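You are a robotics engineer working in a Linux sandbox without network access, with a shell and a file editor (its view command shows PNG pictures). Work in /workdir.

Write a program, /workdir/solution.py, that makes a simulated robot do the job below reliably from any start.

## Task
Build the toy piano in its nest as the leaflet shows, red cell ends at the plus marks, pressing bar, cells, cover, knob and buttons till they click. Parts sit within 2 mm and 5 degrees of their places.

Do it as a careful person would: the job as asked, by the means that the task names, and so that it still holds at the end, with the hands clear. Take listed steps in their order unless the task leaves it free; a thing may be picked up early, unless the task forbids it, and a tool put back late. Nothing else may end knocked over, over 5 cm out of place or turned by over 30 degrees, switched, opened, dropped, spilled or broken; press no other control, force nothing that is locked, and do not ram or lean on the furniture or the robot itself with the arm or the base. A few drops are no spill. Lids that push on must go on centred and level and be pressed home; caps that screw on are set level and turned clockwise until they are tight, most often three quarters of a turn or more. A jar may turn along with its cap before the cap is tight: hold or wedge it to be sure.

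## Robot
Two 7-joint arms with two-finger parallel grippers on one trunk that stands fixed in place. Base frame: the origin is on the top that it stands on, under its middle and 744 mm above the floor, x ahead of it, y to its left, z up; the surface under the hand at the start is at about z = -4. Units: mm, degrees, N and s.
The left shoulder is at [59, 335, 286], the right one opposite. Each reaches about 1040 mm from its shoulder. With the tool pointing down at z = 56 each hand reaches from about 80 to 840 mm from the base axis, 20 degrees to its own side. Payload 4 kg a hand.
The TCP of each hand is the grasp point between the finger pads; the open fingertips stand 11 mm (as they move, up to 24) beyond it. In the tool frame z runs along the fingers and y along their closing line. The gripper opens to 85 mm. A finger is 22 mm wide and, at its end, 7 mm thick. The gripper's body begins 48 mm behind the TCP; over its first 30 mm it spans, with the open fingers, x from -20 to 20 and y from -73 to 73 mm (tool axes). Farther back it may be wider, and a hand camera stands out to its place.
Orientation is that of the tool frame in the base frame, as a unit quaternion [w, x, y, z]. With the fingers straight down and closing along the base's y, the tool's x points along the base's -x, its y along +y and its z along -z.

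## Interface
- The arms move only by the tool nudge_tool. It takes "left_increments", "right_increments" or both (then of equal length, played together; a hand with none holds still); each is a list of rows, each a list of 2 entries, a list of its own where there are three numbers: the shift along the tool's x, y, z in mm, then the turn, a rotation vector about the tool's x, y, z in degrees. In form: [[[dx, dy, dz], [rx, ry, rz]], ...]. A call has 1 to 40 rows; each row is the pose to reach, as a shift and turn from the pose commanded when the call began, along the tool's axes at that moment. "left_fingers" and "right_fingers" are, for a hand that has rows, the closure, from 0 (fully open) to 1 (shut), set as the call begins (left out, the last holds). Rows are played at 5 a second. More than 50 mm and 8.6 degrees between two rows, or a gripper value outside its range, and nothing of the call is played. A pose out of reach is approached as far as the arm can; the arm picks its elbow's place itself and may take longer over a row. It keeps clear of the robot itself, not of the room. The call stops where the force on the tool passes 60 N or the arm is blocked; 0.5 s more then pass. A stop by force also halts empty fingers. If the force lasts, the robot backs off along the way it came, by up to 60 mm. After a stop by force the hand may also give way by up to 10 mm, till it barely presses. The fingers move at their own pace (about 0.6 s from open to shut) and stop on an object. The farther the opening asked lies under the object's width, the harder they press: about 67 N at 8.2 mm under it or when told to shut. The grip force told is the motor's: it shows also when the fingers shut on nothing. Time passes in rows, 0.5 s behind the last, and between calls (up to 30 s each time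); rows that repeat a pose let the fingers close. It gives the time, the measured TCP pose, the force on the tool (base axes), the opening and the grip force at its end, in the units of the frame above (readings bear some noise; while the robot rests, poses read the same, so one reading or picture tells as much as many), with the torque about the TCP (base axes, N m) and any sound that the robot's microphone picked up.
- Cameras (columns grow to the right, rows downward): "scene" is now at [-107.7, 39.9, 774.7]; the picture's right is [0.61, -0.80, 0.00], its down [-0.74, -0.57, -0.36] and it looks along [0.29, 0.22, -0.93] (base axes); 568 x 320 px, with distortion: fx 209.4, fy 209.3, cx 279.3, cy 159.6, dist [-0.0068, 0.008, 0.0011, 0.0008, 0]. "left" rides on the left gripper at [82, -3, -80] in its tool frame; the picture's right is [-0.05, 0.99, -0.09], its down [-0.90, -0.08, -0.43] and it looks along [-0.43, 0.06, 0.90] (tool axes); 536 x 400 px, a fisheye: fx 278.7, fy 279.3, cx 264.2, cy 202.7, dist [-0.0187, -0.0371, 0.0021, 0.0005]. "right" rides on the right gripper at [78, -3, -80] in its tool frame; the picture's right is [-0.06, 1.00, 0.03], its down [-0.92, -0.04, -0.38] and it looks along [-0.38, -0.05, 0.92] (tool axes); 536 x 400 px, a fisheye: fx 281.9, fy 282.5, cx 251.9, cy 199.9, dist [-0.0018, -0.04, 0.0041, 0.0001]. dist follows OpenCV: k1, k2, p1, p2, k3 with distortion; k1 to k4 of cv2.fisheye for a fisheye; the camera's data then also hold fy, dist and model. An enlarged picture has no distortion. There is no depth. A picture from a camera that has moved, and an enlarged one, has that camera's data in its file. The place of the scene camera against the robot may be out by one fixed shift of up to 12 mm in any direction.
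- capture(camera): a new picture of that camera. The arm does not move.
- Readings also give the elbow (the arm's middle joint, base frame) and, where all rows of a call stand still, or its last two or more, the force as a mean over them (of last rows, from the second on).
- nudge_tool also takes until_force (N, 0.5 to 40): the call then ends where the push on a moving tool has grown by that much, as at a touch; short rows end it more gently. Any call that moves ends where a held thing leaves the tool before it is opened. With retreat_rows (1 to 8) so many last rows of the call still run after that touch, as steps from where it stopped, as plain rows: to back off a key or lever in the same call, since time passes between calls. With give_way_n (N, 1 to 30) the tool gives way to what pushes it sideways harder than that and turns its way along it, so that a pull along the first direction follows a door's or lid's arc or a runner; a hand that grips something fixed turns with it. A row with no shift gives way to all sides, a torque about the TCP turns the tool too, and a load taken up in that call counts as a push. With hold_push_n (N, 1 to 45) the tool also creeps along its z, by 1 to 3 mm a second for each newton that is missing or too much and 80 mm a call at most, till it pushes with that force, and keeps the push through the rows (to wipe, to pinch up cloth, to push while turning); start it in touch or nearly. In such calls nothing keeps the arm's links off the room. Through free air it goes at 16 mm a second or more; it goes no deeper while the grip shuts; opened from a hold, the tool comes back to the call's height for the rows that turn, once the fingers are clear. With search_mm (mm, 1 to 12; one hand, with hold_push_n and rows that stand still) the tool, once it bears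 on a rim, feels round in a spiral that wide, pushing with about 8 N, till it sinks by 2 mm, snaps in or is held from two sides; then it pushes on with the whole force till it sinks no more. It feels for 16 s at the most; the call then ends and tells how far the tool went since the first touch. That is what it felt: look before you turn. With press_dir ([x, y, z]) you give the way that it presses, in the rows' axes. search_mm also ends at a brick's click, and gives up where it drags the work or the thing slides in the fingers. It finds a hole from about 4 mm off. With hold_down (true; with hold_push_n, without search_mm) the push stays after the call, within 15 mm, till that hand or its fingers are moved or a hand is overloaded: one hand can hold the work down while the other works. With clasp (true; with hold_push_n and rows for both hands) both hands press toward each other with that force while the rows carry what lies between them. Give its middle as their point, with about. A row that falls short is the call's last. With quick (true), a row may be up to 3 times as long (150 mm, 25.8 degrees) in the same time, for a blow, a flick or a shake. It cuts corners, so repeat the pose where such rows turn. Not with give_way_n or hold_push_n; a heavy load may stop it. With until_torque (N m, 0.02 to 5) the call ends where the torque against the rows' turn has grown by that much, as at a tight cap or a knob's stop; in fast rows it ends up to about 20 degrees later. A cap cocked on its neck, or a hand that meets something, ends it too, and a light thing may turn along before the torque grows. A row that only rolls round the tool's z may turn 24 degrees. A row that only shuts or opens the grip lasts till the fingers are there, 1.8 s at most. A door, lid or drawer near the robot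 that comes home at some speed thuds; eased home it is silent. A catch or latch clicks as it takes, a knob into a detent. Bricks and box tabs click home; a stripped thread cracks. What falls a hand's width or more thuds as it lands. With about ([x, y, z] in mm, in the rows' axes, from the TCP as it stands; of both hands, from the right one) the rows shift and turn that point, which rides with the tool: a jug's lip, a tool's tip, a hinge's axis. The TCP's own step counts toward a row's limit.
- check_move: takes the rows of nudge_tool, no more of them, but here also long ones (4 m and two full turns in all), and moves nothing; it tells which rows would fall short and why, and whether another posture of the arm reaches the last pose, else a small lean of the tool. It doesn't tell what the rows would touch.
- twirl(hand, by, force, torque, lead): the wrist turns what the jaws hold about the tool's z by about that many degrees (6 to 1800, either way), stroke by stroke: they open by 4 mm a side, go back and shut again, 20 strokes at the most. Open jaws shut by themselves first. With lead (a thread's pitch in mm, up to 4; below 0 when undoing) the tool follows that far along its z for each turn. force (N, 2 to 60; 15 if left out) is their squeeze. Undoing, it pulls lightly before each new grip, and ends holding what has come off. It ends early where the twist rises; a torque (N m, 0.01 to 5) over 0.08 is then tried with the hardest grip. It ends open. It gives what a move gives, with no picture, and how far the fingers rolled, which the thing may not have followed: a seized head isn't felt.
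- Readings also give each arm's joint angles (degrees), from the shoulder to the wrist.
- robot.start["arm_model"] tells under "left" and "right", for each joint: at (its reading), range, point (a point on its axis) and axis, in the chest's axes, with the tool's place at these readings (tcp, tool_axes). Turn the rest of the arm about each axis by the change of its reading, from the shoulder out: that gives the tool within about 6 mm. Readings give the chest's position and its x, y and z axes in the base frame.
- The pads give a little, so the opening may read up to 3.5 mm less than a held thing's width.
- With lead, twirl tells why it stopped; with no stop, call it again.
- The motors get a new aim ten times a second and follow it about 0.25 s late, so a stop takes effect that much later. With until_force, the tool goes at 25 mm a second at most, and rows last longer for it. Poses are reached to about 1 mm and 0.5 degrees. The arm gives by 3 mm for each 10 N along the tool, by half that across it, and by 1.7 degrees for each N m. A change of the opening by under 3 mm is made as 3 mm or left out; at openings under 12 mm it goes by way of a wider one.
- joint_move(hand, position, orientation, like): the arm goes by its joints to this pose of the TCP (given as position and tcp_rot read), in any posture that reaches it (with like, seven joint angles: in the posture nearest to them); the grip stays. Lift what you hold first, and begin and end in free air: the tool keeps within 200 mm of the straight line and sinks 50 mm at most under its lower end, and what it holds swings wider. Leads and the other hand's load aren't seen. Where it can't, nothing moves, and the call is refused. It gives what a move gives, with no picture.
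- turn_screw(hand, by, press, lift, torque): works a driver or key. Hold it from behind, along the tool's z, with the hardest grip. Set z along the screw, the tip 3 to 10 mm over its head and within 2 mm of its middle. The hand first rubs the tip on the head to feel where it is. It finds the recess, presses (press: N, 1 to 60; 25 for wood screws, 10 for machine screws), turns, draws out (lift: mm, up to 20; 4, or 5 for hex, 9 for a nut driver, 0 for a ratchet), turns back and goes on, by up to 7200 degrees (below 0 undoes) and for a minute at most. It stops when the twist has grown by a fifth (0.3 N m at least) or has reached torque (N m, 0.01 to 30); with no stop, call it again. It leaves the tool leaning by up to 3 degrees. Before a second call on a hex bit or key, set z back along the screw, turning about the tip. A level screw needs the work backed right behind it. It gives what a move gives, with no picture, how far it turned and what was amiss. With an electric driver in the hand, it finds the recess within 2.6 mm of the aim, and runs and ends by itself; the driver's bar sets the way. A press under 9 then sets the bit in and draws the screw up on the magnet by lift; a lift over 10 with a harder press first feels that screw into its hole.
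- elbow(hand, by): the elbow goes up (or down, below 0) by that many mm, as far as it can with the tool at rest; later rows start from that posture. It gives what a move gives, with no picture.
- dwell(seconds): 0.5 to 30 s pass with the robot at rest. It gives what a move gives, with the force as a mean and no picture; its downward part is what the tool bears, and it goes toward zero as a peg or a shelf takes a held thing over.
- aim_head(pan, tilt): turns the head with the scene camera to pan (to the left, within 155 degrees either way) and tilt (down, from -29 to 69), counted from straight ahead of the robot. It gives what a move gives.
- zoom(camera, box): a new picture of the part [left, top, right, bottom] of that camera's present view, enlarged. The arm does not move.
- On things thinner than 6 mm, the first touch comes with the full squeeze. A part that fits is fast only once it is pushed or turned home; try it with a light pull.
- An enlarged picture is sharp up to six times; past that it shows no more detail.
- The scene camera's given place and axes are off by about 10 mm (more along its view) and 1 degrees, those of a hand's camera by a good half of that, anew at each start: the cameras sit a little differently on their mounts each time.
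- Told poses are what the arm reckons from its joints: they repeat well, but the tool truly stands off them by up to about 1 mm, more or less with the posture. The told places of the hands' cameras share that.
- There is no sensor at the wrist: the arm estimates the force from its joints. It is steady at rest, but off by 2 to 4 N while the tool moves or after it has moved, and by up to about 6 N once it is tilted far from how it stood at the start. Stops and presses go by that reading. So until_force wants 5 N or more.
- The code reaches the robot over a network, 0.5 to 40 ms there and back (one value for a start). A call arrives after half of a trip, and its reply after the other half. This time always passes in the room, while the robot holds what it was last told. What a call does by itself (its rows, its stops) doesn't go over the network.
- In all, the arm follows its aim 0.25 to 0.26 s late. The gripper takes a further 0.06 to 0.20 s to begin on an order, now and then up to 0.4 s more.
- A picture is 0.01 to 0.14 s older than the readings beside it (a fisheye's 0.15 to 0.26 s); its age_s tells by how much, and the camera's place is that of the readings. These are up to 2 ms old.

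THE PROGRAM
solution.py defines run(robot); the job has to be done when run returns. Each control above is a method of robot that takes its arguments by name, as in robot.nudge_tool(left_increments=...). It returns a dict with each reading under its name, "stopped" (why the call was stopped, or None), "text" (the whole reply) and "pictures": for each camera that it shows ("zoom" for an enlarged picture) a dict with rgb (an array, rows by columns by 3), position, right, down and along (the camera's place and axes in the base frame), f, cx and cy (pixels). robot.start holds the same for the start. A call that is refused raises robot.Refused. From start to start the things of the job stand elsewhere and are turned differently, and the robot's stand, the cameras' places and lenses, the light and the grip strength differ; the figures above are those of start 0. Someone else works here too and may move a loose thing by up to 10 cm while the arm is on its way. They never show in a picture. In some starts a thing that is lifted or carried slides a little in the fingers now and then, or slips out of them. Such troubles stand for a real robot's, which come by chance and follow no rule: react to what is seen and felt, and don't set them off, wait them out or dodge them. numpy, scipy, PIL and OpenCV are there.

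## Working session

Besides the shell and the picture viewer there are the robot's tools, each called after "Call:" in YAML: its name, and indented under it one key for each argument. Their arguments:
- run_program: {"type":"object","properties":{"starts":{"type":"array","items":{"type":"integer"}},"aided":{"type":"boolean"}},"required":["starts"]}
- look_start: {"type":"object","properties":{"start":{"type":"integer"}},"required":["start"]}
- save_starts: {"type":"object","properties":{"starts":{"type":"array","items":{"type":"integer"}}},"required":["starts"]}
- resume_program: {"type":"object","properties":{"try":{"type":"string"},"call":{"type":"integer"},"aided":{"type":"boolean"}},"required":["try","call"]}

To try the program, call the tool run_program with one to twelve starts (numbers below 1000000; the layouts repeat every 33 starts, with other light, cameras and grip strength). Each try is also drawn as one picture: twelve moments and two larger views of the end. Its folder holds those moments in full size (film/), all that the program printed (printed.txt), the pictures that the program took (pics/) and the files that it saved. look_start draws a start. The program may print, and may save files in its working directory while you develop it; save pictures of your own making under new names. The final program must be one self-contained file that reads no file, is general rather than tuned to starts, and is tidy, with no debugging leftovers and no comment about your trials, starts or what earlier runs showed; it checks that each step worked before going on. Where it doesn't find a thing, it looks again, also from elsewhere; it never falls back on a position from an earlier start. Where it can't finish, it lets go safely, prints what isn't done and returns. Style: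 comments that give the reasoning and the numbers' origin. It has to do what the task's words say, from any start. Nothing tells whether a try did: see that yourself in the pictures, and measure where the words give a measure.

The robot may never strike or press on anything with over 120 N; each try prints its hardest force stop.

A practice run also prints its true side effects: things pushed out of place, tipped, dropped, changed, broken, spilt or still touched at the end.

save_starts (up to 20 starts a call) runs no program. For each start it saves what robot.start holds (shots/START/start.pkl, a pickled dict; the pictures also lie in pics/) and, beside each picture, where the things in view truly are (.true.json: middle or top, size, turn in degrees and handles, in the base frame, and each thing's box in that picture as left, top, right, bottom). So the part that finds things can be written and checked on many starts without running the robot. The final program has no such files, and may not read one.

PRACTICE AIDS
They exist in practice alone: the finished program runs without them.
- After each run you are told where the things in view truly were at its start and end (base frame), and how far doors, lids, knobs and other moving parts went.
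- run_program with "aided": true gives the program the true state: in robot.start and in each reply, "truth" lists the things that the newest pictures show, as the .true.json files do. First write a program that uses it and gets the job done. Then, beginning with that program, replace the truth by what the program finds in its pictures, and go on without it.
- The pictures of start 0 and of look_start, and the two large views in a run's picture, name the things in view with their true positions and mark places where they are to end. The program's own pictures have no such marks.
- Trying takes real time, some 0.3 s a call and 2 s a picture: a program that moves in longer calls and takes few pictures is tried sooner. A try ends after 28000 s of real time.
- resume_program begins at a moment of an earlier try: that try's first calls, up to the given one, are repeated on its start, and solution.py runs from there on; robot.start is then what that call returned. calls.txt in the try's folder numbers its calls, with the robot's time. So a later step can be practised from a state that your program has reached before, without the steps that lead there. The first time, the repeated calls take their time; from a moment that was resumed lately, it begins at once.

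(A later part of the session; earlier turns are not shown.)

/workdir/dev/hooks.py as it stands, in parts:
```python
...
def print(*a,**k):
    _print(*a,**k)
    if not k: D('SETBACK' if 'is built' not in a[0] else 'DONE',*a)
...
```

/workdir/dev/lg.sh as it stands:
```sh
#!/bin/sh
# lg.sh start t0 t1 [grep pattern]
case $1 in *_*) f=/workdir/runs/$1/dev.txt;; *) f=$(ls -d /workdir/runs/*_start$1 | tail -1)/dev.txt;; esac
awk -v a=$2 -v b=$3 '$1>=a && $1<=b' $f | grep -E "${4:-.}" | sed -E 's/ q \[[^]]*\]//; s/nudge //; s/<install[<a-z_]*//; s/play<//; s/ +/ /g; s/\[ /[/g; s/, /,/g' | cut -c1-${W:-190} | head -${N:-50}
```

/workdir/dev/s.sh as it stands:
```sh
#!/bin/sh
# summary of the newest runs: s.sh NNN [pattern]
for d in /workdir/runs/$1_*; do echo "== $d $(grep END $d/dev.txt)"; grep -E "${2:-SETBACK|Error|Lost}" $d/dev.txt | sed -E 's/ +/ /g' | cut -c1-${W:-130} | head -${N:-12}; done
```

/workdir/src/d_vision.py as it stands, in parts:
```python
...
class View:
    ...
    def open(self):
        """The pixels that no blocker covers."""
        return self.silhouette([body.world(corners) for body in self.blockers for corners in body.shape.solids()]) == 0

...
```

```bash
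cd /workdir && cat src/d_vision.py
```

```text
# ---------------------------------------------------------------------------
# Pictures, and fitting the wire models to their edges.
# ---------------------------------------------------------------------------
def camera_pose(picture):
    T = shift(picture["position"])
    axes = np.column_stack([picture["right"], picture["down"], picture["along"]])
    T[:3, :3] = Rotation.from_matrix(axes).as_matrix()
    return T


def sample(image, uv):
    grid = uv.reshape(uv.shape[0], -1, 2).astype(np.float32)
    values = cv2.remap(image, grid, None, cv2.INTER_LINEAR, borderMode=cv2.BORDER_REPLICATE)
    return values.reshape(uv.shape[:-1] + image.shape[2:])


class View:
    """An enlarged picture (which has no distortion) with its camera's pose and what blocks its sight."""

    def __init__(self, picture, pose, blockers=()):
        self.rgb = picture["rgb"]
        self.f = picture["f"]
        self.centre = np.array([picture["cx"], picture["cy"]])
        self.size = np.array(self.rgb.shape[1::-1])
        self.pose = pose
        self.blockers = list(blockers)
        self.smooth = cv2.GaussianBlur(self.rgb.astype(np.float32), (0, 0), 0.8)

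    @property
    def eye(self):
        return self.pose[:3, 3]

    def carried(self, T):
        view = copy.copy(self)
        view.pose, view.blockers = T @ self.pose, [body.carried(T) for body in self.blockers]
        return view

    @cached_property
    def hsv(self):
        """Hue, saturation and brightness. Table, trays and paper are grey, which gives the colour cast."""
        px = self.smooth[::6, ::6].reshape(-1, 3)
        px = px[(px.min(1) > 45) & (px.max(1) < 245) & (px.min(1) > 0.68 * px.max(1))]
        cast = np.median(px / px.mean(1, keepdims=True), axis=0) if len(px) > 300 else np.float32(1)
        return cv2.cvtColor(self.smooth / cast, cv2.COLOR_RGB2HSV)

    @cached_property
    def open(self):
        """The pixels that no blocker covers."""
        return self.silhouette([body.world(corners) for body in self.blockers for corners in body.shape.solids()]) == 0

    @cached_property
    def steps(self):
        """The pixels on sharp edges; shadows and the table's grain are softer."""
        return cv2.Canny(cv2.GaussianBlur(self.rgb, (0, 0), 1.0), 30, 60, L2gradient=True) > 0

    @cached_property
    def grain(self):
        """The step, in grey levels a pixel, that grain alone seldom reaches. A third of any picture is plain."""
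        slopes = np.linalg.norm(self.smooth[::4, 2:] - self.smooth[::4, :-2], axis=2) / 2
        return max(2.2, 2.8 * np.percentile(slopes, 35))

    @cached_property
    def edge_distances(self):
        """For normals in steps of 22.5 degrees, how many pixels away the nearest edge with such a normal is."""
        slopes = cv2.Sobel(self.smooth, -1, 1, 0) + 1j * cv2.Sobel(self.smooth, -1, 0, 1)
        doubled = np.angle(np.sum(slopes ** 2, axis=2), deg=True)
        edges = cv2.Canny(np.uint8(self.smooth), 6 * self.grain, 12 * self.grain, L2gradient=True) > 0
        return np.array([cv2.distanceTransform(np.uint8(~edges | (np.abs(wrap(doubled - 45 * k)) > 45)), cv2.DIST_L2, 3)
                         for k in range(8)])

    def silhouette(self, solids):
        mask = np.zeros(self.rgb.shape[:2], np.uint8)
        for corners in solids:
            uv, depth = self.project(corners)
            if depth.min() > 1:
                cv2.fillConvexPoly(mask, cv2.convexHull(np.rint(uv).astype(np.int32)), 1)
        return mask

    def chroma(self):
        """From 0 to 1, how surely each pixel is coloured; in the dark, grain alone gives some saturation."""
        return np.clip((self.hsv[..., 1] - 0.15 - 8 / (self.hsv[..., 2] + 1)) / 0.12, 0, 1)

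    def tint(self, hue):
        """From 0 to 1, how surely each pixel has that hue. The kit's colours lie at least 23 degrees apart."""
        return np.clip((20 - np.abs(wrap(self.hsv[..., 0] - hue))) / 6, 0, 1) * self.chroma()

    def darkness(self):
        return -np.log(self.hsv[..., 2] + 15)

    def hue_at(self, points):
        x, y = np.clip(np.rint(self.project(points)[0]), 0, self.size - 1).astype(int).T
        h, s, _ = self.hsv[y, x].T
        return float(np.angle(np.sum(s ** 2 * np.exp(1j * np.radians(h))), deg=True))

    def project(self, points):
        q = apply(inv(self.pose), points)
        depth = np.maximum(q[..., 2], 1.0)
        return self.f * q[..., :2] / depth[..., None] + self.centre, depth

    def shows(self, uv, border=3):
        return np.all((uv > border) & (uv < self.size - 1 - border), axis=-1)

    def sees(self, points):
        return self.shows(self.project(points)[0]) & ~self.blocked(points, margin=2)

    def on_level(self, uv, z):
        """Where the rays of these pixels meet the level z."""
        xy = (np.asarray(uv, float) - self.centre) / self.f
        ray = np.concatenate([xy, np.ones(xy.shape[:-1] + (1,))], axis=-1) @ self.pose[:3, :3].T
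        return self.eye + ray * ((z - self.eye[2]) / np.minimum(ray[..., 2:], -0.05))

    def blocked(self, points, others=(), margin=0.7):
        hidden = np.zeros(len(points), bool)
        for body in self.blockers + list(others):
            hidden |= body.shape.hides(body.local(points), body.local(self.eye), margin)
        return hidden


@dataclass
class Edges:
    """The edge points of a body that a view shows, each with the picture's edges across it."""
    view: View
    index: np.ndarray
    points: np.ndarray
    uv: np.ndarray
    normal: np.ndarray
    mm_per_px: np.ndarray
    outline: np.ndarray
    offsets: np.ndarray = None
    strength: np.ndarray = None

    def moved(self, body):
        """How far each point goes along its normal, in pixels, when the body stands so."""
        return np.sum((self.view.project(body.world(self.points))[0] - self.uv) * self.normal, axis=1)


def visible_edges(body, view, others=()):
    eye = body.local(view.eye)
    points, facing, outline = body.shape.seen_from(eye)
    # A rounded edge is sharp only as an outline; seen face on, its place depends on the light.
    facing &= outline | (body.shape.rows[:, 12] < 0.7)
    uv, depth = view.project(body.world(points))
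    index = np.flatnonzero(facing & view.shows(uv) & (depth > 20))
    index = index[~body.shape.hides(points[index], eye)]
    index = index[~view.blocked(body.world(points[index]), others)]
    along = view.project(body.world(points[index] + 0.1 * body.shape.rows[index, 3:6]))[0] - uv[index]
    lengthwise = np.linalg.norm(along, axis=1) * depth[index] / view.f > 0.025
    index, along = index[lengthwise], unit(along[lengthwise])
    return Edges(view, index, points[index], uv[index], along[:, ::-1] * (1, -1), depth[index] / view.f,
                 outline[index])


def find_edges(edges, reach, keep=6):
    """Notes the sharpest colour steps within reach (mm) across each edge point."""
    half = int(np.clip(reach / np.median(edges.mm_per_px), 3, 70)) + 2
    steps = np.arange(-half, half + 1)
    line = edges.uv[:, None] + steps[None, :, None] * edges.normal[:, None]
    along = (edges.normal[:, ::-1] * (1, -1))[:, None]
    profile = sum(sample(edges.view.smooth, line + along * k) for k in (-1.2, 0, 1.2)) / 3
    slope = np.linalg.norm(profile[:, 2:] - profile[:, :-2], axis=2) / 2
    before, middle, after = slope[:, :-2], slope[:, 1:-1], slope[:, 2:]
    peaks = np.where((middle >= before) & (middle > after), middle, 0)
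    where = steps[2:-2] + 0.5 * (before - after) / np.minimum(before - 2 * middle + after, -1e-6) * (peaks > 0)
    best = np.argsort(-peaks, axis=1)[:, :keep]
    edges.offsets = np.take_along_axis(where, best, axis=1)
    peaks = np.take_along_axis(peaks, best, axis=1)
    edges.strength = peaks ** 4 / (peaks ** 4 + edges.view.grain ** 4) * (0.6 + 0.4 * peaks / (peaks + 10))
    return edges


def nearest_edges(edges, moved, width):
    """For each point, the miss (mm) to its likeliest edge, and that edge's weight."""
    miss = (edges.offsets - moved[:, None]) * edges.mm_per_px[:, None]
    width = np.maximum(width, 0.7 * edges.mm_per_px)[:, None]
    weight = edges.strength * np.exp(-0.5 * (miss / width) ** 2)
    best = np.argmax(weight, axis=1)[:, None]
    return np.take_along_axis(miss, best, 1)[:, 0], np.take_along_axis(weight, best, 1)[:, 0]


def nudged(body, x):
    """The body shifted and turned along its pivot's axes, and scaled."""
    move = body.pivot @ shift(x[:3]) @ turn(x[3:6]) @ inv(body.pivot)
    return replace(body, pose=body.pose @ move, scale=body.scale + x[6])


def centred(body):
    return replace(body, pivot=shift(body.shape.corners().mean(0) * body.scale))


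def rescaled(body, view, scale):
    """The body at another scale, and so much nearer or farther that it looks the same."""
    return replace(body.carried(shift((body.pose[:3, 3] - view.eye) * (scale / body.scale - 1))), scale=scale)


def fit(body, views, doubt, others=(), search=None, widths=(1.2, 0.6, 0.3, 0.2)):
    """Moves the body until its edges lie on those of the views.

    doubt: how far its x, y, z, three turns and scale may be off (0: not at all).
    search: ranges of the same seven values to be tried out in full beforehand.
    """
    doubt = np.array(doubt, float)
    free = np.flatnonzero(doubt)
    x = np.zeros(7)

    def gather(reach):
        here = nudged(body, x)
        found = [visible_edges(here, view, others) for view in views]
        found = [find_edges(e, reach) for e in found if len(e.index) > 3]
        slopes = [np.column_stack([e.moved(nudged(body, x + 1e-3 * row)) for row in np.eye(7)]) * 1e3
                  for e in found]
        return found, slopes

    if search is not None:
        tries = np.array(list(itertools.product(*[np.atleast_1d(r) for r in search])), np.float32)
        found, slopes = gather(1.0)
        if found:
            reach = max(np.percentile((np.abs(J) @ np.abs(tries).max(0)) * e.mm_per_px, 90)
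                        for e, J in zip(found, slopes))
            x = tries[np.argmax(sum(votes(find_edges(e, reach + 1, 12), J, tries, widths[0] * 0.6)
                                    for e, J in zip(found, slopes)))].astype(float)
    for width in widths:
        found, slopes = gather(2.5 * width)
        if not found:
            return replace(body, score=0.0, count=0)
        J = np.vstack([J * e.mm_per_px[:, None] for e, J in zip(found, slopes)])[:, free]
        # An edge is placed to about a pixel, and neighbouring points err alike: hence 0.3 mm at best.
        noise = np.concatenate([np.hypot(0.3, 1.5 * e.mm_per_px) for e in found])
        begin = x.copy()
        for _ in range(5):
            pairs = [nearest_edges(e, S @ (x - begin), width) for e, S in zip(found, slopes)]
            miss, weight = (np.concatenate(a) for a in zip(*pairs))
            weighted = J.T * (weight / noise ** 2)
            normal = weighted @ J + np.diag(doubt[free] ** -2)
            x[free] += np.linalg.solve(normal, weighted @ miss - x[free] / doubt[free] ** 2)
    return replace(nudged(body, x), score=float(np.mean(np.minimum(weight / 0.4, 1))), count=len(weight))


def votes(edges, slopes, tries, width):
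    """For each small move to be tried, how well the edge points would then meet the picture's edges."""
    some = slice(None, None, max(1, len(edges.index) // 250))
    steps = np.arange(-72, 73)
    width = np.maximum(width / edges.mm_per_px[some], 1.0)[:, None, None]
    table = np.max(edges.strength[some, :, None]
                   * np.exp(-0.5 * ((edges.offsets[some, :, None] - steps) / width) ** 2), axis=1)
    total = np.zeros(len(tries))
    for row, slope in zip(table, slopes[some].astype(np.float32)):
        total += row[np.clip(np.rint(tries @ slope).astype(int) + 72, 0, 144)]
    return total


def closeness(edges, moves, width):
    """From 0 to 1, how near each edge point comes to an edge that runs its way, for moves by (point, u or v, try)."""
    u, v = np.clip(edges.uv[..., None] + moves + 0.5, 0, edges.view.size[:, None] - 1).astype(int).swapaxes(0, 1)
    direction = np.rint(np.arctan2(edges.normal[:, 1:], edges.normal[:, :1]) * 8 / np.pi).astype(int) % 8
    return 1 / (1 + (edges.view.edge_distances[direction, v, u] * edges.mm_per_px[:, None] / width) ** 2)


def shaken(body, views, spread):
    """A random search that closes in on the best match. It is coarser than a fit, but reaches much farther.

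    spread: the likely errors of the body's x, y, z and three turns.
    """
    chance = np.random.default_rng(0)
    sparse = replace(body, shape=body.shape.only(slice(None, None, 1 + len(body.shape.rows) // 200)))
    found = [visible_edges(sparse, view) for view in views]
    slopes = [np.stack([e.view.project(nudged(body, row).world(e.points))[0] - e.uv for row in np.eye(7)[:6]], axis=-1)
              for e in found]
    best = np.zeros((1, 6))
    for share, width in ((1, 3), (0.45, 2), (0.2, 1.2), (0.08, 0.8)):
        tries = chance.choice(best, 1200) + chance.normal(size=(1200, 6)) * spread * share
        total = sum(closeness(e, slope @ tries.T, width).sum(0) for e, slope in zip(found, slopes))
        best = tries[np.argsort(-total)[:15]]
    return replace(nudged(body, np.append(best[0], 0)), score=total.max() / (1 + sum(len(e.index) for e in found)))


def span(reach, step):
    count = int(round(reach / step))
    return np.arange(-count, count + 1) * step
```

```bash
cd /workdir && grep -nE "TRY|PLAN|SETBACK|FALLEN" runs/017_start30/dev.txt | grep -A12 -m1 "key bar" | cut -c1-170; cat dev/f.py | head -40
```

```text
523: 556.4 TRY ck333 key bar 
529: 561.2 PLAN key bar [574.77 120.78  14.14] tilt 3 right Grip [0 0] 14 0 0 37 
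576: 613.7 SETBACK key bar: it has come to lie off its seat
577: 613.7 TRY ck370 key bar astray
584: 624.5 FALLEN #268 key bar [136, 135, 134] sc 0.85 n 1134 [381.9  169.    19.23] up [ 0.06 -0.    1.  ] cpu 3 [([382.0, 169.0, 18.0], 176)]
586: 624.5 PLAN key bar [381.9  169.    19.23] tilt 3 left Pinch [14  0  4] 14 90 20 17 
608: 672.5 TRY ck394 key bar astray
616: 685.6 FALLEN #276 key bar [140, 139, 138] sc 0.53 n 1176 [ 284.76 -300.6     0.65] up [ 0.   -0.07  1.  ] cpu 2 []
618: 685.6 PLAN key bar [ 284.76 -300.6     0.65] tilt 4 left Grip [0 0] 14 0 0 30 
665: 741.9 SETBACK key bar: it does not click
666: 741.9 TRY ck438 key bar astray
673: 752.1 FALLEN #298 key bar [152, 151, 150] sc 0.19 n 1135 [358.32 161.84  34.01] up [0.01 0.83 0.56] cpu 3 [([358.0, 162.0, 35.0], 180)]
676: 752.1 SETBACK key bar: it is not where it was thought to be
# f.py run cols scale item... ; item = fN (fit, all views) | fN.k (k-th view) | vN (view)
exec(open('/workdir/dev/lib.py').read())
s=sys.argv[1]; L=LazyLog(int(s) if s.isdigit() else s); ims=[]; sc=float(sys.argv[3])
for it in sys.argv[4:]:
    if it[0]=='v': ims.append(draw(L.view(int(it[1:])),[],sc,text=it))
    else:
        n,*k=map(int,it[1:].split('.')); _,a,r,who=L[n]
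        for i,v in enumerate(a['views']):
            if not k or i in k: ims.append(draw(v,[r],sc,a['others'],text=f'{it} v{v.n} {r.score:.2f}'))
mont('a',ims,int(sys.argv[2]))
```

```bash
cd /workdir && sed -n '/^def bar_shape/,/^def speaker/p' src/c_models.py; cat dev/lib.py | head -70
```

```text
def bar_shape():
    s = Shape(0.6)
    s.box((-122, -7, 0), (122, 7, 8), 1.2, step=1.5)
    for x in (-116, 116):
        s.hole(x, 2.2, 8)
    return s


def speaker_shape():
import os,glob,pickle,sys,time,json
exec(''.join(open(f).read() for f in sorted(glob.glob('/workdir/src/*.py'))))
np.set_printoptions(suppress=True,linewidth=170,precision=2)
def draw(v,bodies,sc=1.0,others=(),flip=True,text=''):
    im=cv2.resize(v.rgb[:,:,::-1],None,fx=sc,fy=sc,interpolation=cv2.INTER_CUBIC if sc>=1 else cv2.INTER_AREA)
    for b in bodies:
        e=visible_edges(b,v,others)
        if len(e.index)<1: continue
        find_edges(e,1); m,w=nearest_edges(e,np.zeros(len(e.uv)),.2)
        for u,k in zip(e.uv,w): cv2.circle(im,tuple(int(round(((x+.5)*sc-.5)*8)) for x in u),5,(0,255,0) if k>.15 else (0,0,255),-1,cv2.LINE_AA,3)
    if flip: im=im[::-1,::-1].copy()
    cv2.putText(im,text,(3,14),0,0.5,(0,255,255),1); return im
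def mont(name,ims,cols):
    ims=list(ims); H=max(i.shape[0] for i in ims);W=max(i.shape[1] for i in ims)
    ims=[cv2.copyMakeBorder(i,0,H-i.shape[0],0,W-i.shape[1],0) for i in ims]
    while len(ims)%cols: ims.append(ims[0]*0)
    cv2.imwrite('/workdir/v/'+name+'.png',np.vstack([np.hstack(ims[i:i+cols]) for i in range(0,len(ims),cols)]))
def truth(s): return json.load(open(f'/workdir/shots/{s%33}/pics/000_scene.true.json'))['things']
SC=np.load('/workdir/dev/scales.npy')
def rundir(s): return sorted(glob.glob(f'/workdir/runs/*_start{s}'))[-1] if isinstance(s,int) else '/workdir/runs/'+s
def loadlog(s):
    memo={}
    def un(o):
        if isinstance(o,dict):
            if '__c' not in o: return {k:un(v) for k,v in o.items()}
            if id(o) not in memo:
                d={k:un(v) for k,v in o.items() if k!='__c'}
                if o['__c']=='View':
                    x=View(dict(rgb=cv2.imdecode(np.frombuffer(d.pop('rgb'),np.uint8),1),f=d['f'],cx=d['centre'][0],cy=d['centre'][1]),d['pose'],d['blockers'])
                else: x=object.__new__(globals()[o['__c']])
                x.__dict__.update(d); memo[id(o)]=x
            return memo[id(o)]
        if isinstance(o,(list,tuple)): return [un(v) for v in o]
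        return o
    raw=pickle.load(open(rundir(s)+'/log.pkl','rb')); return un(raw)
def views(L,who=''): return [e[1] for e in L if e[0]=='view' and who in e[1].who]
class LazyLog:
    def __init__(s,r): s.raw=pickle.load(open(rundir(r)+'/log.pkl','rb')); s.memo={}
    def un(s,o):
        if isinstance(o,dict):
            if '__c' not in o: return {k:s.un(v) for k,v in o.items()}
            if id(o) not in s.memo:
                d={k:s.un(v) for k,v in o.items() if k!='__c'}
                if o['__c']=='View': x=View(dict(rgb=cv2.imdecode(np.frombuffer(d.pop('rgb'),np.uint8),1),f=d['f'],cx=d['centre'][0],cy=d['centre'][1]),d['pose'],d['blockers'])
                else: x=object.__new__(globals()[o['__c']])
                x.__dict__.update(d); s.memo[id(o)]=x
            return s.memo[id(o)]
        if isinstance(o,(list,tuple)): return [s.un(v) for v in o]
        return o
    def __getitem__(s,i): return s.un(s.raw[i])
    def ev(s,n): return [e for e in s.raw if e[0]=='view' and e[1]['n']==n][0]
    def view(s,n): return s.un(s.ev(n)[1])
    def truth(s,n,name=''): return [t for t in s.ev(n)[2] or [] if name in t['name']]
    def ns(s,who): return [e[1]['n'] for e in s.raw if e[0]=='view' and who in e[1]['who']]
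    @property
    def base(s): return s.un([e for e in s.raw if e[0]=='base'][0][1])
def loadck(r,n):
    u=pickle.Unpickler(open(rundir(r)+'/ck%d.pkl'%n,'rb')); u.persistent_load=lambda k: None if k=='robot' else globals()[k]
    return u.load()
```

```bash
cd /workdir && W=210 N=60 dev/lg.sh 017_start30 556 614
```

```text
 556.4 c331 r grip<check_seat<advance 3 p [325.7,74.0,85.2] F [-0.2,-1.4,0.5] o 70.7 0.0 
 556.4 view 119 right look_over<check_seat<advance
 556.4 view 120 right look_over<check_seat<advance
 556.4 fit#238 check_seat<advance [119,120] sc 0.92 n 633 d [-0.36 0.51 0.31] [-0.07 0.04 -0.16] s 0.948
 556.4 fit#239 check_seat<advance [119,120] sc 0.98 n 285 d [0.11 0.48 0.01] [0.27 0.19 -0.06] s 0.948
 556.4 TRY ck333 key bar 
 561.2 c334 r fly<travel<look_from 19 p [576.1,80.4,193.9] F [-1.7,-1.2,0.0] o 85.3 0.1 
 561.2 view 121 right look_from<inspect<advance
 561.2 spot 121 key bar 0.66[575 121] 0.61[575 121] 0.73[575 120]
 561.2 spot 121 key bar 0.64[575 121] 0.62[575 121]
 561.2 fit#241 best_fit<best_fit<inspect [121] sc 0.98 n 392 d [0.28 -0.18 0.1 ] [-2.27 0.36 0.01] s 0.948
 561.2 PLAN key bar [574.77 120.78 14.14] tilt 3 right Grip [0 0] 14 0 0 37 
 565.6 c336 r fly<travel<take 9 p [571.5,121.2,81.0] F [-0.7,-1.5,-0.7] o 21.1 0.0 
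 567.5 c337 r move<feel<take 7 {'until_force': 8} p [572.9,120.9,58.9] F [-0.2,-0.4,1.0] o 21.1 0.0 
 567.5 view 122 right take<advance
 567.5 fit#243 take<advance [121,122] sc 0.94 n 757 d [0.02 -0. 0.11] [0. -0. 0.] s 0.948
 567.5 fit#244 best_fit<best_fit<take [121,122] sc 0.95 n 757 d [-0.14 0.08 0.18] [1.6 -0.16 0.03] s 0.948
 567.5 fit#245 take<advance [122] sc 0.92 n 365 d [-0.01 -0.01 0.03] [0.08 -0.03 0.03] s 0.948
 569.1 c339 r move<feel<take 5 {'until_force': 8} p [574.3,121.0,48.3] F [-0.4,0.5,0.3] o 21.1 0.0 
 570.8 c340 r move<feel<take 6 {'until_force': 8} p [574.1,121.1,36.6] F [0.2,-0.3,0.3] o 21.1 0.1 
 572.3 c341 r grip<close_on<take 3 p [574.1,121.2,36.8] F [0.2,-0.2,0.7] o 13.3 69.7 
 577.0 c342 r fly<travel<insert 21 p [358.2,163.0,86.8] F [-0.1,-0.4,0.1] o 13.3 70.2 
 578.1 c343 r move<insert<advance 3 p [357.4,163.7,85.0] F [0.2,-0.9,0.5] o 13.3 69.3 
 578.1 view 123 right look_over<measure<insert
 578.1 view 124 right look_over<measure<insert
 578.1 view 125 right measure<insert<advance
 578.1 fit#249 best_fit<best_fit<measure [123,124,125] sc 0.92 n 332 d [3.73 -0.01 -0.37] [0.12 -1.1 -0.17] s 0.948
 578.1 fit#250 measure<insert<advance [123,124,125] sc 0.80 n 3430 d [-0.16 0.44 -0.4 ] [0.16 -0.11 -0.03] s 0.948
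 580.3 c347 r move<feel<insert 6 {'until_force': 8} p [358.1,166.2,69.5] F [0.2,-0.2,1.0] o 13.3 69.4 
 580.3 view 126 right look_over<measure<insert
 580.3 view 127 right look_over<measure<insert
 580.3 view 128 right measure<insert<advance
 580.3 fit#254 best_fit<best_fit<measure [126,127,128] sc 0.89 n 347 d [-0.16 0.35 0.13] [0.1 0.09 0.06] s 0.948
 580.3 fit#255 measure<insert<advance [126,127,128] sc 0.83 n 3090 d [-0.57 0.59 -0.21] [0.18 -0.11 -0.01] s 0.948
 581.8 c351 r move<insert<advance 3 p [358.8,166.6,67.4] F [0.2,0.0,0.6] o 13.3 69.3 
 583.5 c352 r move<feel<insert 8 {'until_force': 8} p [359.1,167.5,65.5] F [-0.5,-0.6,1.4] o 13.3 69.4 STOP stopped in row 6 (right hand): the force on the tool changed by as much as was asked; the commanded po
 584.6 c353 r move<feel<insert 3 {'until_force': 8} p [358.6,166.3,68.7] F [-0.4,0.3,0.6] o 13.3 69.2 
 584.6 view 129 right look_over<measure<insert
 584.6 view 130 right look_over<measure<insert
 584.6 view 131 right measure<insert<advance
 584.6 fit#259 best_fit<best_fit<measure [129,130,131] sc 0.88 n 349 d [0.04 -0.68 -0.08] [-0.16 -0.23 -0.08] s 0.948
 584.6 fit#260 measure<insert<advance [129,130,131] sc 0.84 n 3070 d [-0.4 0.23 -0.51] [0.14 -0.11 -0.02] s 0.948
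 586.1 c357 r move<insert<advance 3 p [358.7,166.6,67.3] F [-0.2,0.4,0.6] o 13.3 69.3 
 587.6 c358 r move<feel<insert 8 {'until_force': 8} p [358.6,166.8,65.2] F [-0.3,-0.8,1.2] o 13.3 69.5 STOP stopped in row 5 (right hand): the force on the tool changed by as much as was asked; the commanded po
 601.2 c359 r press<insert<advance 6 {'hold_push_n': 10,'press_dir': [-0.01,0.0,1.0],'search_mm': 3} p [360.4,168.1,59.4] F [-0.5,-0.3,0.8] o 13.3 69.5 STOP stopped in row 6 (right hand): it sank and bears agai
 602.9 c360 r press<insert<advance 6 {'hold_push_n': 20,'press_dir': [-0.05,-0.01,1.0]} p [361.0,169.2,59.1] F [-4.0,-6.1,20.5] o 13.3 69.6 
 604.6 c361 r press<insert<advance 6 {'hold_push_n': 45,'press_dir': [-0.05,-0.01,1.0]} p [362.0,170.6,58.9] F [-6.7,-14.0,45.2] o 13.3 69.3 
 605.7 c362 r move<ease<release 3 p [362.0,170.5,58.9] F [-2.6,-6.0,26.0] o 13.3 69.4 
 606.8 c363 r move<ease<release 3 p [362.0,170.5,58.9] F [-0.6,-3.0,17.1] o 13.3 69.5 
 607.9 c364 r move<ease<release 3 p [361.9,170.4,58.9] F [-0.2,-1.0,9.3] o 13.3 69.9 
 609.8 c365 r grip<release<insert 3 p [361.7,170.5,58.9] F [-0.6,-0.6,0.6] o 16.7 0.4 
 611.1 c366 r release<insert<advance 4 p [360.4,168.9,77.7] F [-0.5,-0.5,0.4] o 16.7 0.4 
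 612.2 c367 r move<check_seat<advance 3 p [360.5,168.2,85.2] F [0.3,0.4,0.7] o 16.7 0.1 
 613.7 c368 r grip<check_seat<advance 3 p [360.5,168.2,85.1] F [0.3,0.2,0.6] o 70.4 0.1 
 613.7 view 132 right look_over<check_seat<advance
 613.7 view 133 right look_over<check_seat<advance
 613.7 fit#263 check_seat<advance [132,133] sc 0.77 n 2692 d [-0.59 0.45 -0.49] [0. -0.16 -0.03] s 0.948
 613.7 fit#264 check_seat<advance [132,133] sc 0.31 n 376 d [-0.2 -1.88 -0.71] [0.97 0.52 -1.12] s 0.948
 613.7 SETBACK key bar: it has come to lie off its seat
 613.7 TRY ck370 key bar astray
```

```bash
cd /workdir && python3 dev/f.py 017_start30 3 0.75 f245 f249 f264 && python3 -c "
from PIL import Image; print(Image.open('v/a.png').size)"
```

```text
(1206, 804)
```

View /workdir/v/a.png

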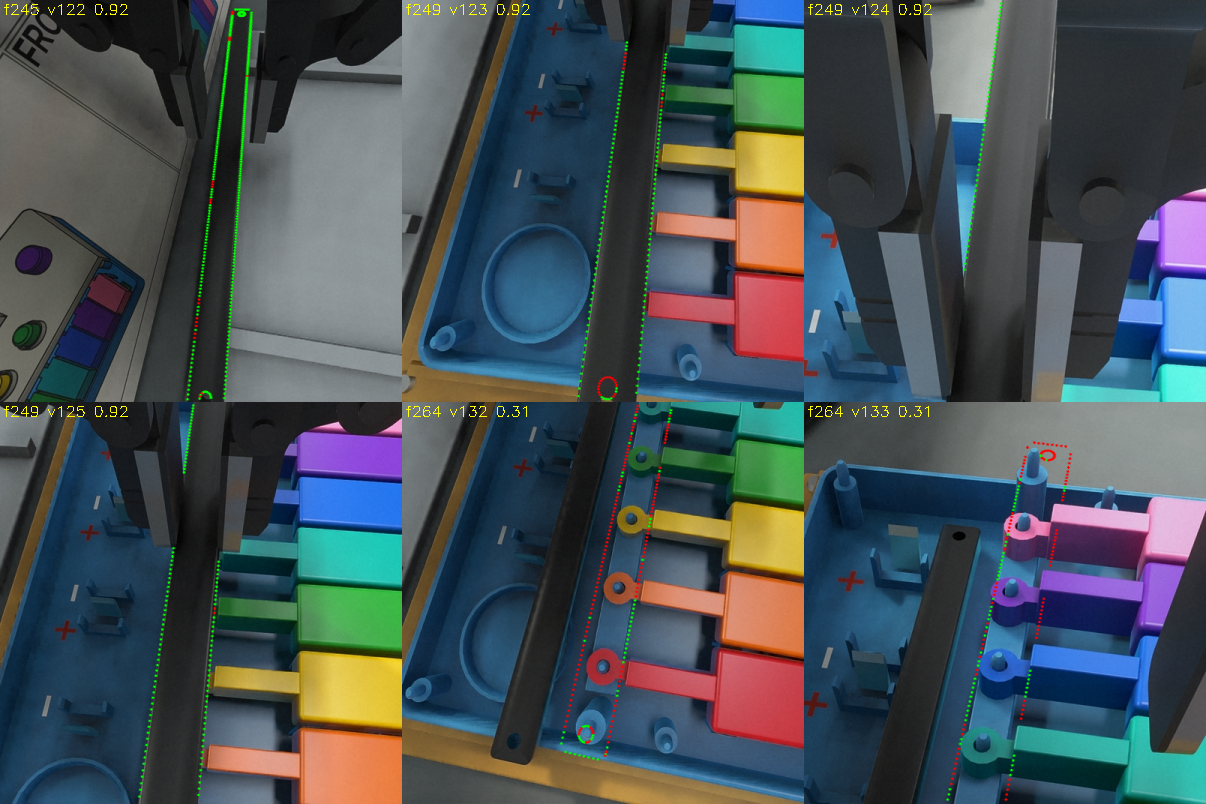

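```bash
cd /workdir && for d in runs/01[4-7]_*; do echo "$d $(grep -E 'PLAN key bar' $d/dev.txt | head -1 | sed -E 's/.*tilt [0-9]+//') | $(awk '/PLAN key bar/{f=1} f&&/best_fit<measure/{print; exit}' $d/dev.txt | sed -E 's/.*\] sc/sc/; s/ +/ /g') | $(awk '/PLAN key bar/{f=1} /TRY.*speaker/{f=0} f&&/press</{n++} END{print n}' $d/dev.txt)"; done; for d in runs/017_*; do echo "$d $(grep -E 'PLAN (contact|dome)' $d/dev.txt | head -2 | sed -E 's/.*tilt [0-9]+//' | tr '\n' '|')"; done
```

```text
runs/014_start2  |  | 
runs/014_start4  |  | 
runs/014_start5  |  | 
runs/015_start2  |  | 
runs/016_start11  left Grip [0 0] 14 0 10 45  | sc 0.80 n 395 d [ 2.64 0.07 -2.17] [ 0.08 -3.16 -0.15] s 0.980 | 1
runs/016_start12  right Grip [0 0] 14 0 10 35  | sc 0.94 n 365 d [-0.24 0.27 0.31] [ 0.01 -0.53 0.26] s 0.984 | 
runs/016_start19  left Grip [0 0] 14 0 0 30  | sc 1.00 n 439 d [ 0.46 0.4 -1.16] [0.2 0.65 0.01] s 0.948 | 1
runs/016_start2  right Grip [0 0] 14 0 0 37  | sc 1.00 n 403 d [-0.41 -0.1 -0.88] [-0.19 -0.03 0.17] s 0.981 | 1
runs/016_start22  left Grip [0 0] 14 0 0 29  | sc 0.99 n 373 d [-0.45 0.06 0.28] [-0.27 -1.49 0.12] s 1.001 | 
runs/016_start33  |  | 
runs/016_start4  left Grip [0 0] 14 0 0 41  | sc 0.99 n 369 d [ 0.17 -0.08 0.56] [ 0.01 -2.41 0.1 ] s 1.025 | 1
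runs/016_start8  left Grip [0 0] 14 0 0 44  | sc 0.97 n 370 d [ 0.24 0.03 -0.03] [ 0.19 -0.07 -0.15] s 0.977 | 
runs/017_start14  left Grip [0 0] 14 0 0 8  | sc 0.98 n 388 d [-2. 0.23 -0.76] [ 0.22 -1.26 -0.24] s 0.969 | 1
runs/017_start21  left Grip [0 0] 14 0 0 38  | sc 0.99 n 323 d [ 0.01 0.18 -0.31] [-0.04 -0.09 -0.1 ] s 1.025 | 1
runs/017_start25  |  | 
runs/017_start27  left Grip [0 0] 14 0 0 30  | sc 0.99 n 394 d [-0.67 0.23 -0.46] [-0.28 0.41 -0.34] s 0.945 | 1
runs/017_start29  |  | 
runs/017_start3  left Grip [42  0] 14 0 0 88  | sc 0.99 n 424 d [ 0.28 -0.29 -1.52] [ 0.18 -1.85 0.06] s 1.027 | 
runs/017_start30  right Grip [0 0] 14 0 0 37  | sc 0.92 n 332 d [ 3.73 -0.01 -0.37] [ 0.12 -1.1 -0.17] s 0.948 | 11
runs/017_start31  left Grip [0 0] 14 0 10 53  | sc 0.98 n 413 d [-0.71 0.48 -0.08] [ 0.02 -0.91 -0.12] s 0.966 | 
runs/017_start32  left Grip [0 0] 14 0 0 50  | sc 1.00 n 375 d [-1.91 -0.1 -2.63] [-0.63 0.34 -0.07] s 1.027 | 1
runs/017_start33  left Grip [0 0] 14 0 10 42  | sc 0.97 n 342 d [0.72 0.03 0.1 ] [-0.02 0.7 -0.11] s 1.024 | 
runs/017_start14  right Grip [14  0] 22 0 10 115 | right Grip [0 0] 16 0 0 0 |
runs/017_start21  left Grip [14  0] 22 0 10 35 | left Grip [0 0] 16 0 10 5 |
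runs/017_start25  left Pinch [0.  0.  0.8] 22 90 0 0 | left Pinch [0.  0.  0.8] 22 90 0 0 |
runs/017_start27  right Grip [-14   0] 22 0 10 92 | right Grip [0 0] 16 0 20 20 |
runs/017_start29  right Grip [14  0] 22 0 30 149 | left Pinch [0.  0.  0.8] 22 90 0 0 |
runs/017_start3  left Grip [14  0] 22 0 0 19 | left Grip [0 0] 16 0 0 0 |
runs/017_start30  left Grip [14  0] 22 0 10 104 | left Grip [0 0] 16 0 10 5 |
runs/017_start31  right Grip [-14   0] 22 0 20 107 | right Grip [0 0] 16 0 20 26 |
runs/017_start32  left Grip [-14   0] 22 0 20 66 | left Grip [0 0] 16 0 20 44 |
runs/017_start33  right Grip [14  0] 22 0 0 30 | right Grip [0 0] 16 0 10 5 |
```

```bash
cd /workdir && for d in runs/01[67]_*; do awk -v d=$d '/TRY/{if(n>2)print d, t, p, "measures", n, "search", s; p=$4" "$5; t=$1; n=0; s=0} /fit#.* measure<insert/{n++} /search_mm/{s++}' $d/dev.txt; done; echo; W=150 N=8 dev/s.sh 017
```

```text
runs/016_start11 157.3 dome strip measures 4 search 0
runs/016_start12 165.9 dome strip measures 5 search 0
runs/016_start19 155.3 dome strip measures 5 search 0
runs/016_start19 491.9 key bar measures 3 search 0
runs/016_start2 159.7 dome strip measures 5 search 0
runs/016_start2 700.0 key bar measures 3 search 1
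runs/016_start22 171.3 dome strip measures 5 search 0
runs/016_start33 696.4 dome strip measures 4 search 0
runs/016_start4 159.0 dome strip measures 4 search 0
runs/016_start4 527.5 key bar measures 3 search 1
runs/016_start8 193.2 dome strip measures 5 search 0
runs/017_start14 188.4 dome strip measures 4 search 0
runs/017_start14 583.6 key bar measures 3 search 0
runs/017_start21 189.4 dome strip measures 4 search 0
runs/017_start27 204.6 dome strip measures 4 search 0
runs/017_start3 183.4 dome strip measures 4 search 0
runs/017_start30 147.9 dome strip measures 4 search 0
runs/017_start30 556.4 key bar measures 3 search 1
runs/017_start31 174.7 dome strip measures 5 search 0
runs/017_start32 163.6 dome strip measures 4 search 0
runs/017_start33 169.3 dome strip measures 4 search 0

== /workdir/runs/017_start14 1051.8 END cpu 74 views 192
 648.1 SETBACK speaker: the fingers met something beside it
== /workdir/runs/017_start21 1388.5 END cpu 123 views 222
 187.0 SETBACK dome strip: it slipped out of the fingers
 343.9 SETBACK orange key: it slipped out of the fingers
 949.4 SETBACK speaker: it slipped out of the fingers
== /workdir/runs/017_start25  912.3 END cpu 146 views 114
 908.3 SETBACK Stopped, as the contact board could not be fitted. Not fitted: contact board, dome strip, red key, orange key, yellow key, green key, t
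== /workdir/runs/017_start27 1110.0 END cpu 95 views 208
 378.7 SETBACK green key: the fingers met something beside it
 393.1 SETBACK green key: the fingers met something beside it
 405.1 SETBACK green key: the hand met something above it
 417.5 SETBACK green key: the fingers met something beside it
 431.9 SETBACK green key: the fingers met something beside it
== /workdir/runs/017_start29  742.2 END cpu 74 views 80
 155.5 SETBACK contact board: joint_move was refused: it found no way there; nothing moved
 738.5 SETBACK Stopped, as the contact board could not be fitted. Not fitted: contact board, dome strip, red key, orange key, yellow key, green key, t
== /workdir/runs/017_start3 1042.0 END cpu 84 views 194
 655.4 SETBACK cell 1: the fingers met something beside it
 779.9 SETBACK cell 3: the fingers met something beside it
== /workdir/runs/017_start30 1817.5 END cpu 219 views 332
 613.7 SETBACK key bar: it has come to lie off its seat
 741.9 SETBACK key bar: it does not click
 752.1 SETBACK key bar: it is not where it was thought to be
 781.1 SETBACK key bar: the fingers met something beside it
 794.8 SETBACK key bar: it is not where it was thought to be
 806.8 SETBACK key bar: it is not where it was thought to be
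 818.9 SETBACK key bar: it is not where it was thought to be
 956.2 SETBACK key bar: it is not where it was thought to be
== /workdir/runs/017_start31  964.7 END cpu 75 views 190
 306.2 SETBACK yellow key: it does not lie as it was seen
 668.3 SETBACK cell 2: the fingers met something beside it
== /workdir/runs/017_start32 1223.6 END cpu 93 views 217
 258.3 SETBACK orange key: it does not lie as it was seen
 688.0 SETBACK cell 1: the fingers met something beside it
1025.3 SETBACK yellow button: it does not click
1143.4 SETBACK green button: it does not click
== /workdir/runs/017_start33 1166.7 END cpu 75 views 194
1035.8 SETBACK yellow button: joint_move was refused: it found no way there; nothing moved
```

```bash
cd /workdir && for a in "016_start2 715 760" "016_start4 545 590" "016_start19 508 530" "017_start14 600 630"; do echo == $a; W=200 N=30 dev/lg.sh $a "fit#.*measure|feel<insert|press|check_seat.*sc|TRY" | sed -E "s/\{'until_force': 8\}//; s/stopped in row [0-9]+ \([a-z]+ hand\): //; s/best_fit<best_fit<//; s/<insert//; s/<advance//; s/ o [0-9.]+ [0-9.]+//; s/the force on the tool.*//; s/'press_dir': \[[^]]*\]//"; done
```

```text
== 016_start2 715 760
 724.6 fit#261 measure [130,131,132] sc 1.00 n 403 d [-0.41 -0.1 -0.88] [-0.19 -0.03 0.17] s 0.981
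 724.6 fit#262 measure [130,131,132] sc 0.82 n 3178 d [-0.19 0.7 0.74] [0.03 -0.01 0.09] s 0.981
 726.8 c389 r move<feel 5  p [302.8,-97.8,68.9] F [-0.2,1.5,2.3] 
 726.8 fit#266 measure [133,134,135] sc 0.98 n 437 d [-1.3 0.24 -0.1 ] [-0.2 -0.17 0.01] s 0.981
 726.8 fit#267 measure [133,134,135] sc 0.83 n 2931 d [-0.39 0.73 0.87] [0.07 -0.03 0.13] s 0.981
 729.9 c394 r move<feel 8  p [303.3,-98.3,65.4] F [-0.5,1.5,2.5] STOP 
 731.0 c395 r move<feel 3  p [302.9,-97.6,69.4] F [-1.4,-0.7,-0.2] 
 731.0 fit#271 measure [136,137,138] sc 0.99 n 434 d [0.01 -0.12 -0.1 ] [-0.19 -0.11 -0.05] s 0.981
 731.0 fit#272 measure [136,137,138] sc 0.83 n 2971 d [-0.29 0.79 0.65] [0.09 -0.03 0.09] s 0.981
 734.1 c400 r move<feel 8  p [302.7,-98.3,65.3] F [-2.2,2.1,2.1] STOP 
 741.7 c401 r press 6 {'hold_push_n': 10,,'search_mm': 3} p [303.4,-95.5,57.8] F [-1.8,-0.6,1.3] STOP it sank and 
 744.4 TRY ck403 speaker 
== 016_start4 545 590
== 016_start19 508 530
 516.1 fit#244 measure [121,122,123] sc 1.00 n 439 d [0.46 0.4 -1.16] [0.2 0.65 0.01] s 0.948
 516.1 fit#245 measure [121,122,123] sc 0.83 n 3196 d [-0.09 0.73 0.05] [0.17 0.03 -0.11] s 0.948
 518.2 c330 l move<feel 5  p [346.6,269.6,72.0] F [-1.3,-0.8,0.8] 
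 518.2 fit#249 measure [124,125,126] sc 0.94 n 489 d [-1.64 -0.47 -0.3 ] [0.03 -0.13 -0.05] s 0.948
 518.2 fit#250 measure [124,125,126] sc 0.84 n 3102 d [0. 0.3 0.02] [0.14 0.06 -0.14] s 0.948
 521.2 c335 l move<feel 8  p [347.5,267.3,67.7] F [1.0,-1.7,1.8] STOP 
 522.3 c336 l move<feel 3  p [346.9,268.4,71.8] F [-0.5,-0.6,0.3] 
 522.3 fit#254 measure [127,128,129] sc 0.99 n 466 d [1.54 0.23 0.14] [0.14 0.13 -0. ] s 0.948
 522.3 fit#255 measure [127,128,129] sc 0.84 n 3079 d [-0.03 0.48 -0.14] [0.13 0.07 -0.13] s 0.948
 525.9 c341 l move<feel 8  p [347.9,269.7,61.7] F [0.3,-0.1,1.4] STOP 
 527.6 c342 l press 6 {'hold_push_n': 20,} p [347.5,269.8,60.4] F [-3.3,0.8,20.8] {'heard': 'snap'}
== 017_start14 600 630
 615.7 fit#246 measure [124,125,126] sc 0.98 n 388 d [-2. 0.23 -0.76] [0.22 -1.26 -0.24] s 0.969
 615.7 fit#247 measure [124,125,126] sc 0.80 n 3230 d [-0.37 0.4 1.2 ] [-0.05 -0.15 -0.15] s 0.969
 617.8 c347 l move<feel 5  p [321.4,47.5,71.8] F [-1.0,0.4,1.4] 
 617.8 fit#251 measure [127,128,129] sc 0.95 n 423 d [0.65 0.18 -2.43] [0.26 1.51 -0.03] s 0.969
 617.8 fit#252 measure [127,128,129] sc 0.83 n 2967 d [-0.5 0.97 1.44] [-0.11 -0.05 -0.16] s 0.969
 621.1 c352 l move<feel 8  p [322.4,48.5,68.1] F [-0.9,0.1,1.3] STOP 
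 622.4 c353 l move<feel 4  p [322.2,48.5,73.9] F [-1.6,-1.2,-2.0] 
 622.4 fit#256 measure [130,131,132] sc 0.96 n 420 d [-1.87 0.04 2.4 ] [0.31 -0.53 0.04] s 0.969
 622.4 fit#257 measure [130,131,132] sc 0.81 n 3056 d [-0.46 0.71 1.45] [-0.14 -0.07 -0.13] s 0.969
 626.0 c358 l move<feel 8  p [322.2,46.1,61.9] F [-0.1,-0.1,1.7] STOP 
 627.7 c359 l press 6 {'hold_push_n': 20,} p [322.3,46.1,60.4] F [-3.7,4.5,19.5] {'heard': 'snap'}
```

```bash
cd /workdir && cat src/k_search.py
```

```text
# ---------------------------------------------------------------------------
# Keeping track of what lies where on the table.
# ---------------------------------------------------------------------------
class Table:
    def __init__(self, arms, base, parts):
        self.arms, self.room, self.base, self.parts = arms, arms[0].room, base, parts
        # The bench ends about 620 mm to the left of the base and 370 before it; the wall is 420 behind it.
        grid = np.array(list(itertools.product(span(600, 40), span(360, 40) + 30, [-FLOOR_HEIGHT])))
        points = apply(base.pose, grid)
        self.points = points[[self.room.clearance(np.append(p, 0)[None]) > -20 for p in points]]
        self.unseen = np.ones(len(self.points))
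        self.sightings = {part.looks: [] for part in parts}     # the best first
        self.refuted = {part.looks: [] for part in parts}       # those that a closer look did not bear out
        self.key_hues = []
        # Where both arms reach, from x = 0 to 800 and y = -550 to 550 in cells of 2 mm: whether it looked bare.
        self.bare = np.zeros((400, 550), bool)

    @cached_property
    def lookouts(self):
        """Poses high above the table, each with the points that its camera sees steeply, past the fingers."""
        found = []
        for arm, bearing, radius, spin, tilt in itertools.product(
                self.arms, range(-90, 91, 18), (260, 380, 500, 620), (0, 80, -80, 155, -155), (0, 20)):
            T = arm.charted([bearing, radius, self.room.table + 270, 0, 0, spin]) @ turn(Y * tilt)
            if arm.posture(T) and self.room.clearance(arm.balls(T, WIDE)) > 30:
                camera = T @ arm.mount
                q = apply(inv(camera), self.points)
                ray = unit(self.points - camera[:3, 3])
                found.append((arm, T, (np.abs(q[:, :2]).max(1) < 0.68 * q[:, 2]) & (ray[:, 2] < -0.75)
                              & (ray @ T[:3, 0] > -0.6 * ray @ T[:3, 2])))
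        return found

    def survey(self, weights):
        """Takes the picture that shows most of the weighted, unseen points for the least travel, if there is one."""
        wanted = weights * self.unseen
        arm, T, seen = max(self.lookouts, key=lambda c: c[2] @ wanted / (c[0].effort(c[1]) + 30 + 15 * c[0].parked))
        if seen @ wanted < 0.5:
            return False
        self.lookouts = [c for c in self.lookouts if c[1] is not T]
        with suppress(Setback):
            arm.travel(T, WIDE)
            view = arm.look(apply(arm.pose @ arm.mount, around(Z, 0.78)))
            self.unseen[seen] = 0
            self.note(view, view.on_level(view.centre - (0, 60), self.room.table), 300)
        return True

    def note(self, view, middle, reach):
        """Looks in the view for bare table, and for the parts that have not yet been seen clearly."""
        x, y = np.indices(self.bare.shape)
        uv = view.project(np.dstack([2 * x, 2 * y - 550, 0 * x + self.room.table]))[0]
        shown = view.shows(uv) & (sample(cv2.erode(np.uint8(view.open), np.ones((15, 15))), uv) > 0)
        self.bare[shown] = sample(cv2.dilate(np.uint8(view.steps | (view.chroma() > 0.5)), np.ones((5, 5))), uv)[shown] == 0
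        waiting = [part for part in self.parts if not part.seated]
        for looks, part in {part.looks: part for part in waiting[::-1]}.items():
            known = self.sightings[looks]
            if sum(body.score > 0.7 and self.could_be(part, body) for body in known) < sum(other.looks == looks for other in waiting):
                found = spot(view, part, self.room.table, self.base.scale, middle, reach)
                found = [body for body in found if self.loose(part, body)]
                self.key_hues += [body.hue for body in found if part.kind is KEY and body.score > 0.6]
                known += found
                known.sort(key=lambda body: -body.score)
                known[:] = [body for i, body in enumerate(known) if all(apart(body, other) > 11 for other in known[:i])]
        for part in waiting:
            self.tune(part)

    @property
    def hue_shift(self):
        """The hues of all keys are shifted alike, by up to half of the step from red to orange."""
        shifts = span(15, 1)
        misses = np.abs(wrap(np.subtract.outer(np.subtract.outer(self.key_hues, shifts), list(HUES.values())))).min(2)
        return shifts[np.argmin(np.sum(np.minimum(misses, 12) ** 2, axis=0) + shifts ** 2 / 4)]

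    def tune(self, part):
        """Sets the hues in which a key is sought; for one that may have fallen on the base, short of the base's."""
        if part.kind is KEY:
            part.hue = HUES[part.colour] + self.hue_shift
            step = wrap(self.base.hue - part.hue)
            if part.astray and 8 < abs(step) < 34:
                part.hue += step / 2 - np.copysign(17, step)

    def could_be(self, part, body):
        """Whether a key's hue is nearer to that part's than to any other key's."""
        return body.hue is None or part.colour == min(HUES, key=lambda name: abs(wrap(body.hue - self.hue_shift - HUES[name])))

    def look_about(self, arm, body):
        """A thing that was moved lies within 100 mm; all else may have changed as well."""
        self.unseen[:] = 1
        self.note(arm.look(around(body.middle, 110 + body.size / 2)), body.middle, 130)

    def loose(self, part, body):
        """Whether it is neither printed on a leaflet nor built in; the ends of two cells in line look like one more."""
        seated = [Body(part.kind.shape, shift(self.base.world(other.seat[:3, 3])) @ turn(rotvec(self.base.pose)))
                  for other in self.parts if other.seated and other.looks == part.looks]
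        return (self.room.clearance(np.append(body.middle, 0)[None]) > -12
                and not any(covers(other, body, 8) and abs(other.pose[:3, 0] @ body.pose[:3, 0]) > 0.97 for other in seated))

    def forget(self, body):
        """Drops the sightings of anything at the body's place: look-alikes go with the thing itself."""
        for known in self.sightings.values():
            known[:] = [other for other in known if not covers(body, other)]

    def credit(self, part, body):
        """A sighting's score; less where a closer look found nothing, where another part fits better, or far from a fall."""
        rivals = [other for looks, known in self.sightings.items() for other in known
                  if looks[0] != part.kind.name and other.score > body.score]
        doubts = (sum(covers(other, body) for other in rivals) + 2 * (not self.could_be(part, body))
                  + sum(covers(other, body, 14) for other in self.refuted[part.looks]))
        return body.score * 0.6 ** doubts / (1 + part.astray * apart(body, part.body or self.base) / 400)

    def next_sighting(self, part):
        """The likeliest place of the part. If none is known, looks around its last place first, then everywhere."""
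        known, credit = self.sightings[part.looks], partial(self.credit, part)
        for _ in range(3):
            for reach in (130, 300, np.inf):
                near = np.linalg.norm(self.points - (part.body or self.base).middle, axis=1) < reach
                while max(map(credit, known), default=0) < 0.33 and self.survey(near):
                    pass
            if known:
                return known.pop(int(np.argmax([credit(body) for body in known])))
            self.unseen[:] = 1
            part.astray = True
        raise Lost(f"the {part.name} is nowhere to be seen")

    def neighbours(self, body):
        return [other for known in self.sightings.values() for other in known
                if other.score > 0.6 and 14 < apart(body, other) < 160]

    def free_spots(self, part, attitude):
        """Poses on bare table, with room for the fingers, for the part lying so; the handiest for both arms first."""
        shape = part.kind.laid
        corners = apply(attitude, shape.corners() * self.base.scale)
        lo, hi = corners.min(0), corners.max(0)
        resting = shift(-(lo[0] + hi[0]) / 2, -(lo[1] + hi[1]) / 2, -lo[2]) @ attitude
        if part.kind.long and part.home is not None:
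            yield from (part.home @ turn(Z * yaw) @ resting for yaw in (0, 180))
            # The board belongs on its rack: it is too thin to be pinched off the table.
            if part.kind is BOARD:
                return
        spots = [shift(x, y, self.room.table) for x in range(160, 660, 25) for y in range(-400, 401, 25)]
        spots.sort(key=lambda T: max(abs(np.linalg.norm((T[:3, 3] - arm.shoulder)[:2]) - 440) for arm in self.arms))
        margin = 20 if max(hi - lo) < 110 else 10
        patch = np.array(list(itertools.product(*(span((b - a) / 2 + margin, 2) for a, b in zip(lo[:2], hi)), [0])))
        # The cover's top is as plain as the table.
        taken = [self.base] + [body for known in self.sightings.values() for body in known if body.score > 0.5]
        for T, yaw in itertools.product(spots, range(0, 360, 30)):
            x, y, _ = apply(T @ turn(Z * yaw), patch).T
            pose = T @ turn(Z * yaw) @ resting
            if (self.bare[np.int32(x / 2), np.int32(y / 2 + 275)].all()
                    and not any(covers(body, Body(shape, pose)) for body in taken)):
                yield pose


def covers(body, other, margin=5):
    """Whether the other one's middle lies on the body, seen from above."""
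    lo, hi = body.shape.corners()[[0, -1], :2]
    return bool(np.all(np.abs(body.local(other.middle)[:2] - (lo + hi) / 2) < (hi - lo) / 2 + margin))
```

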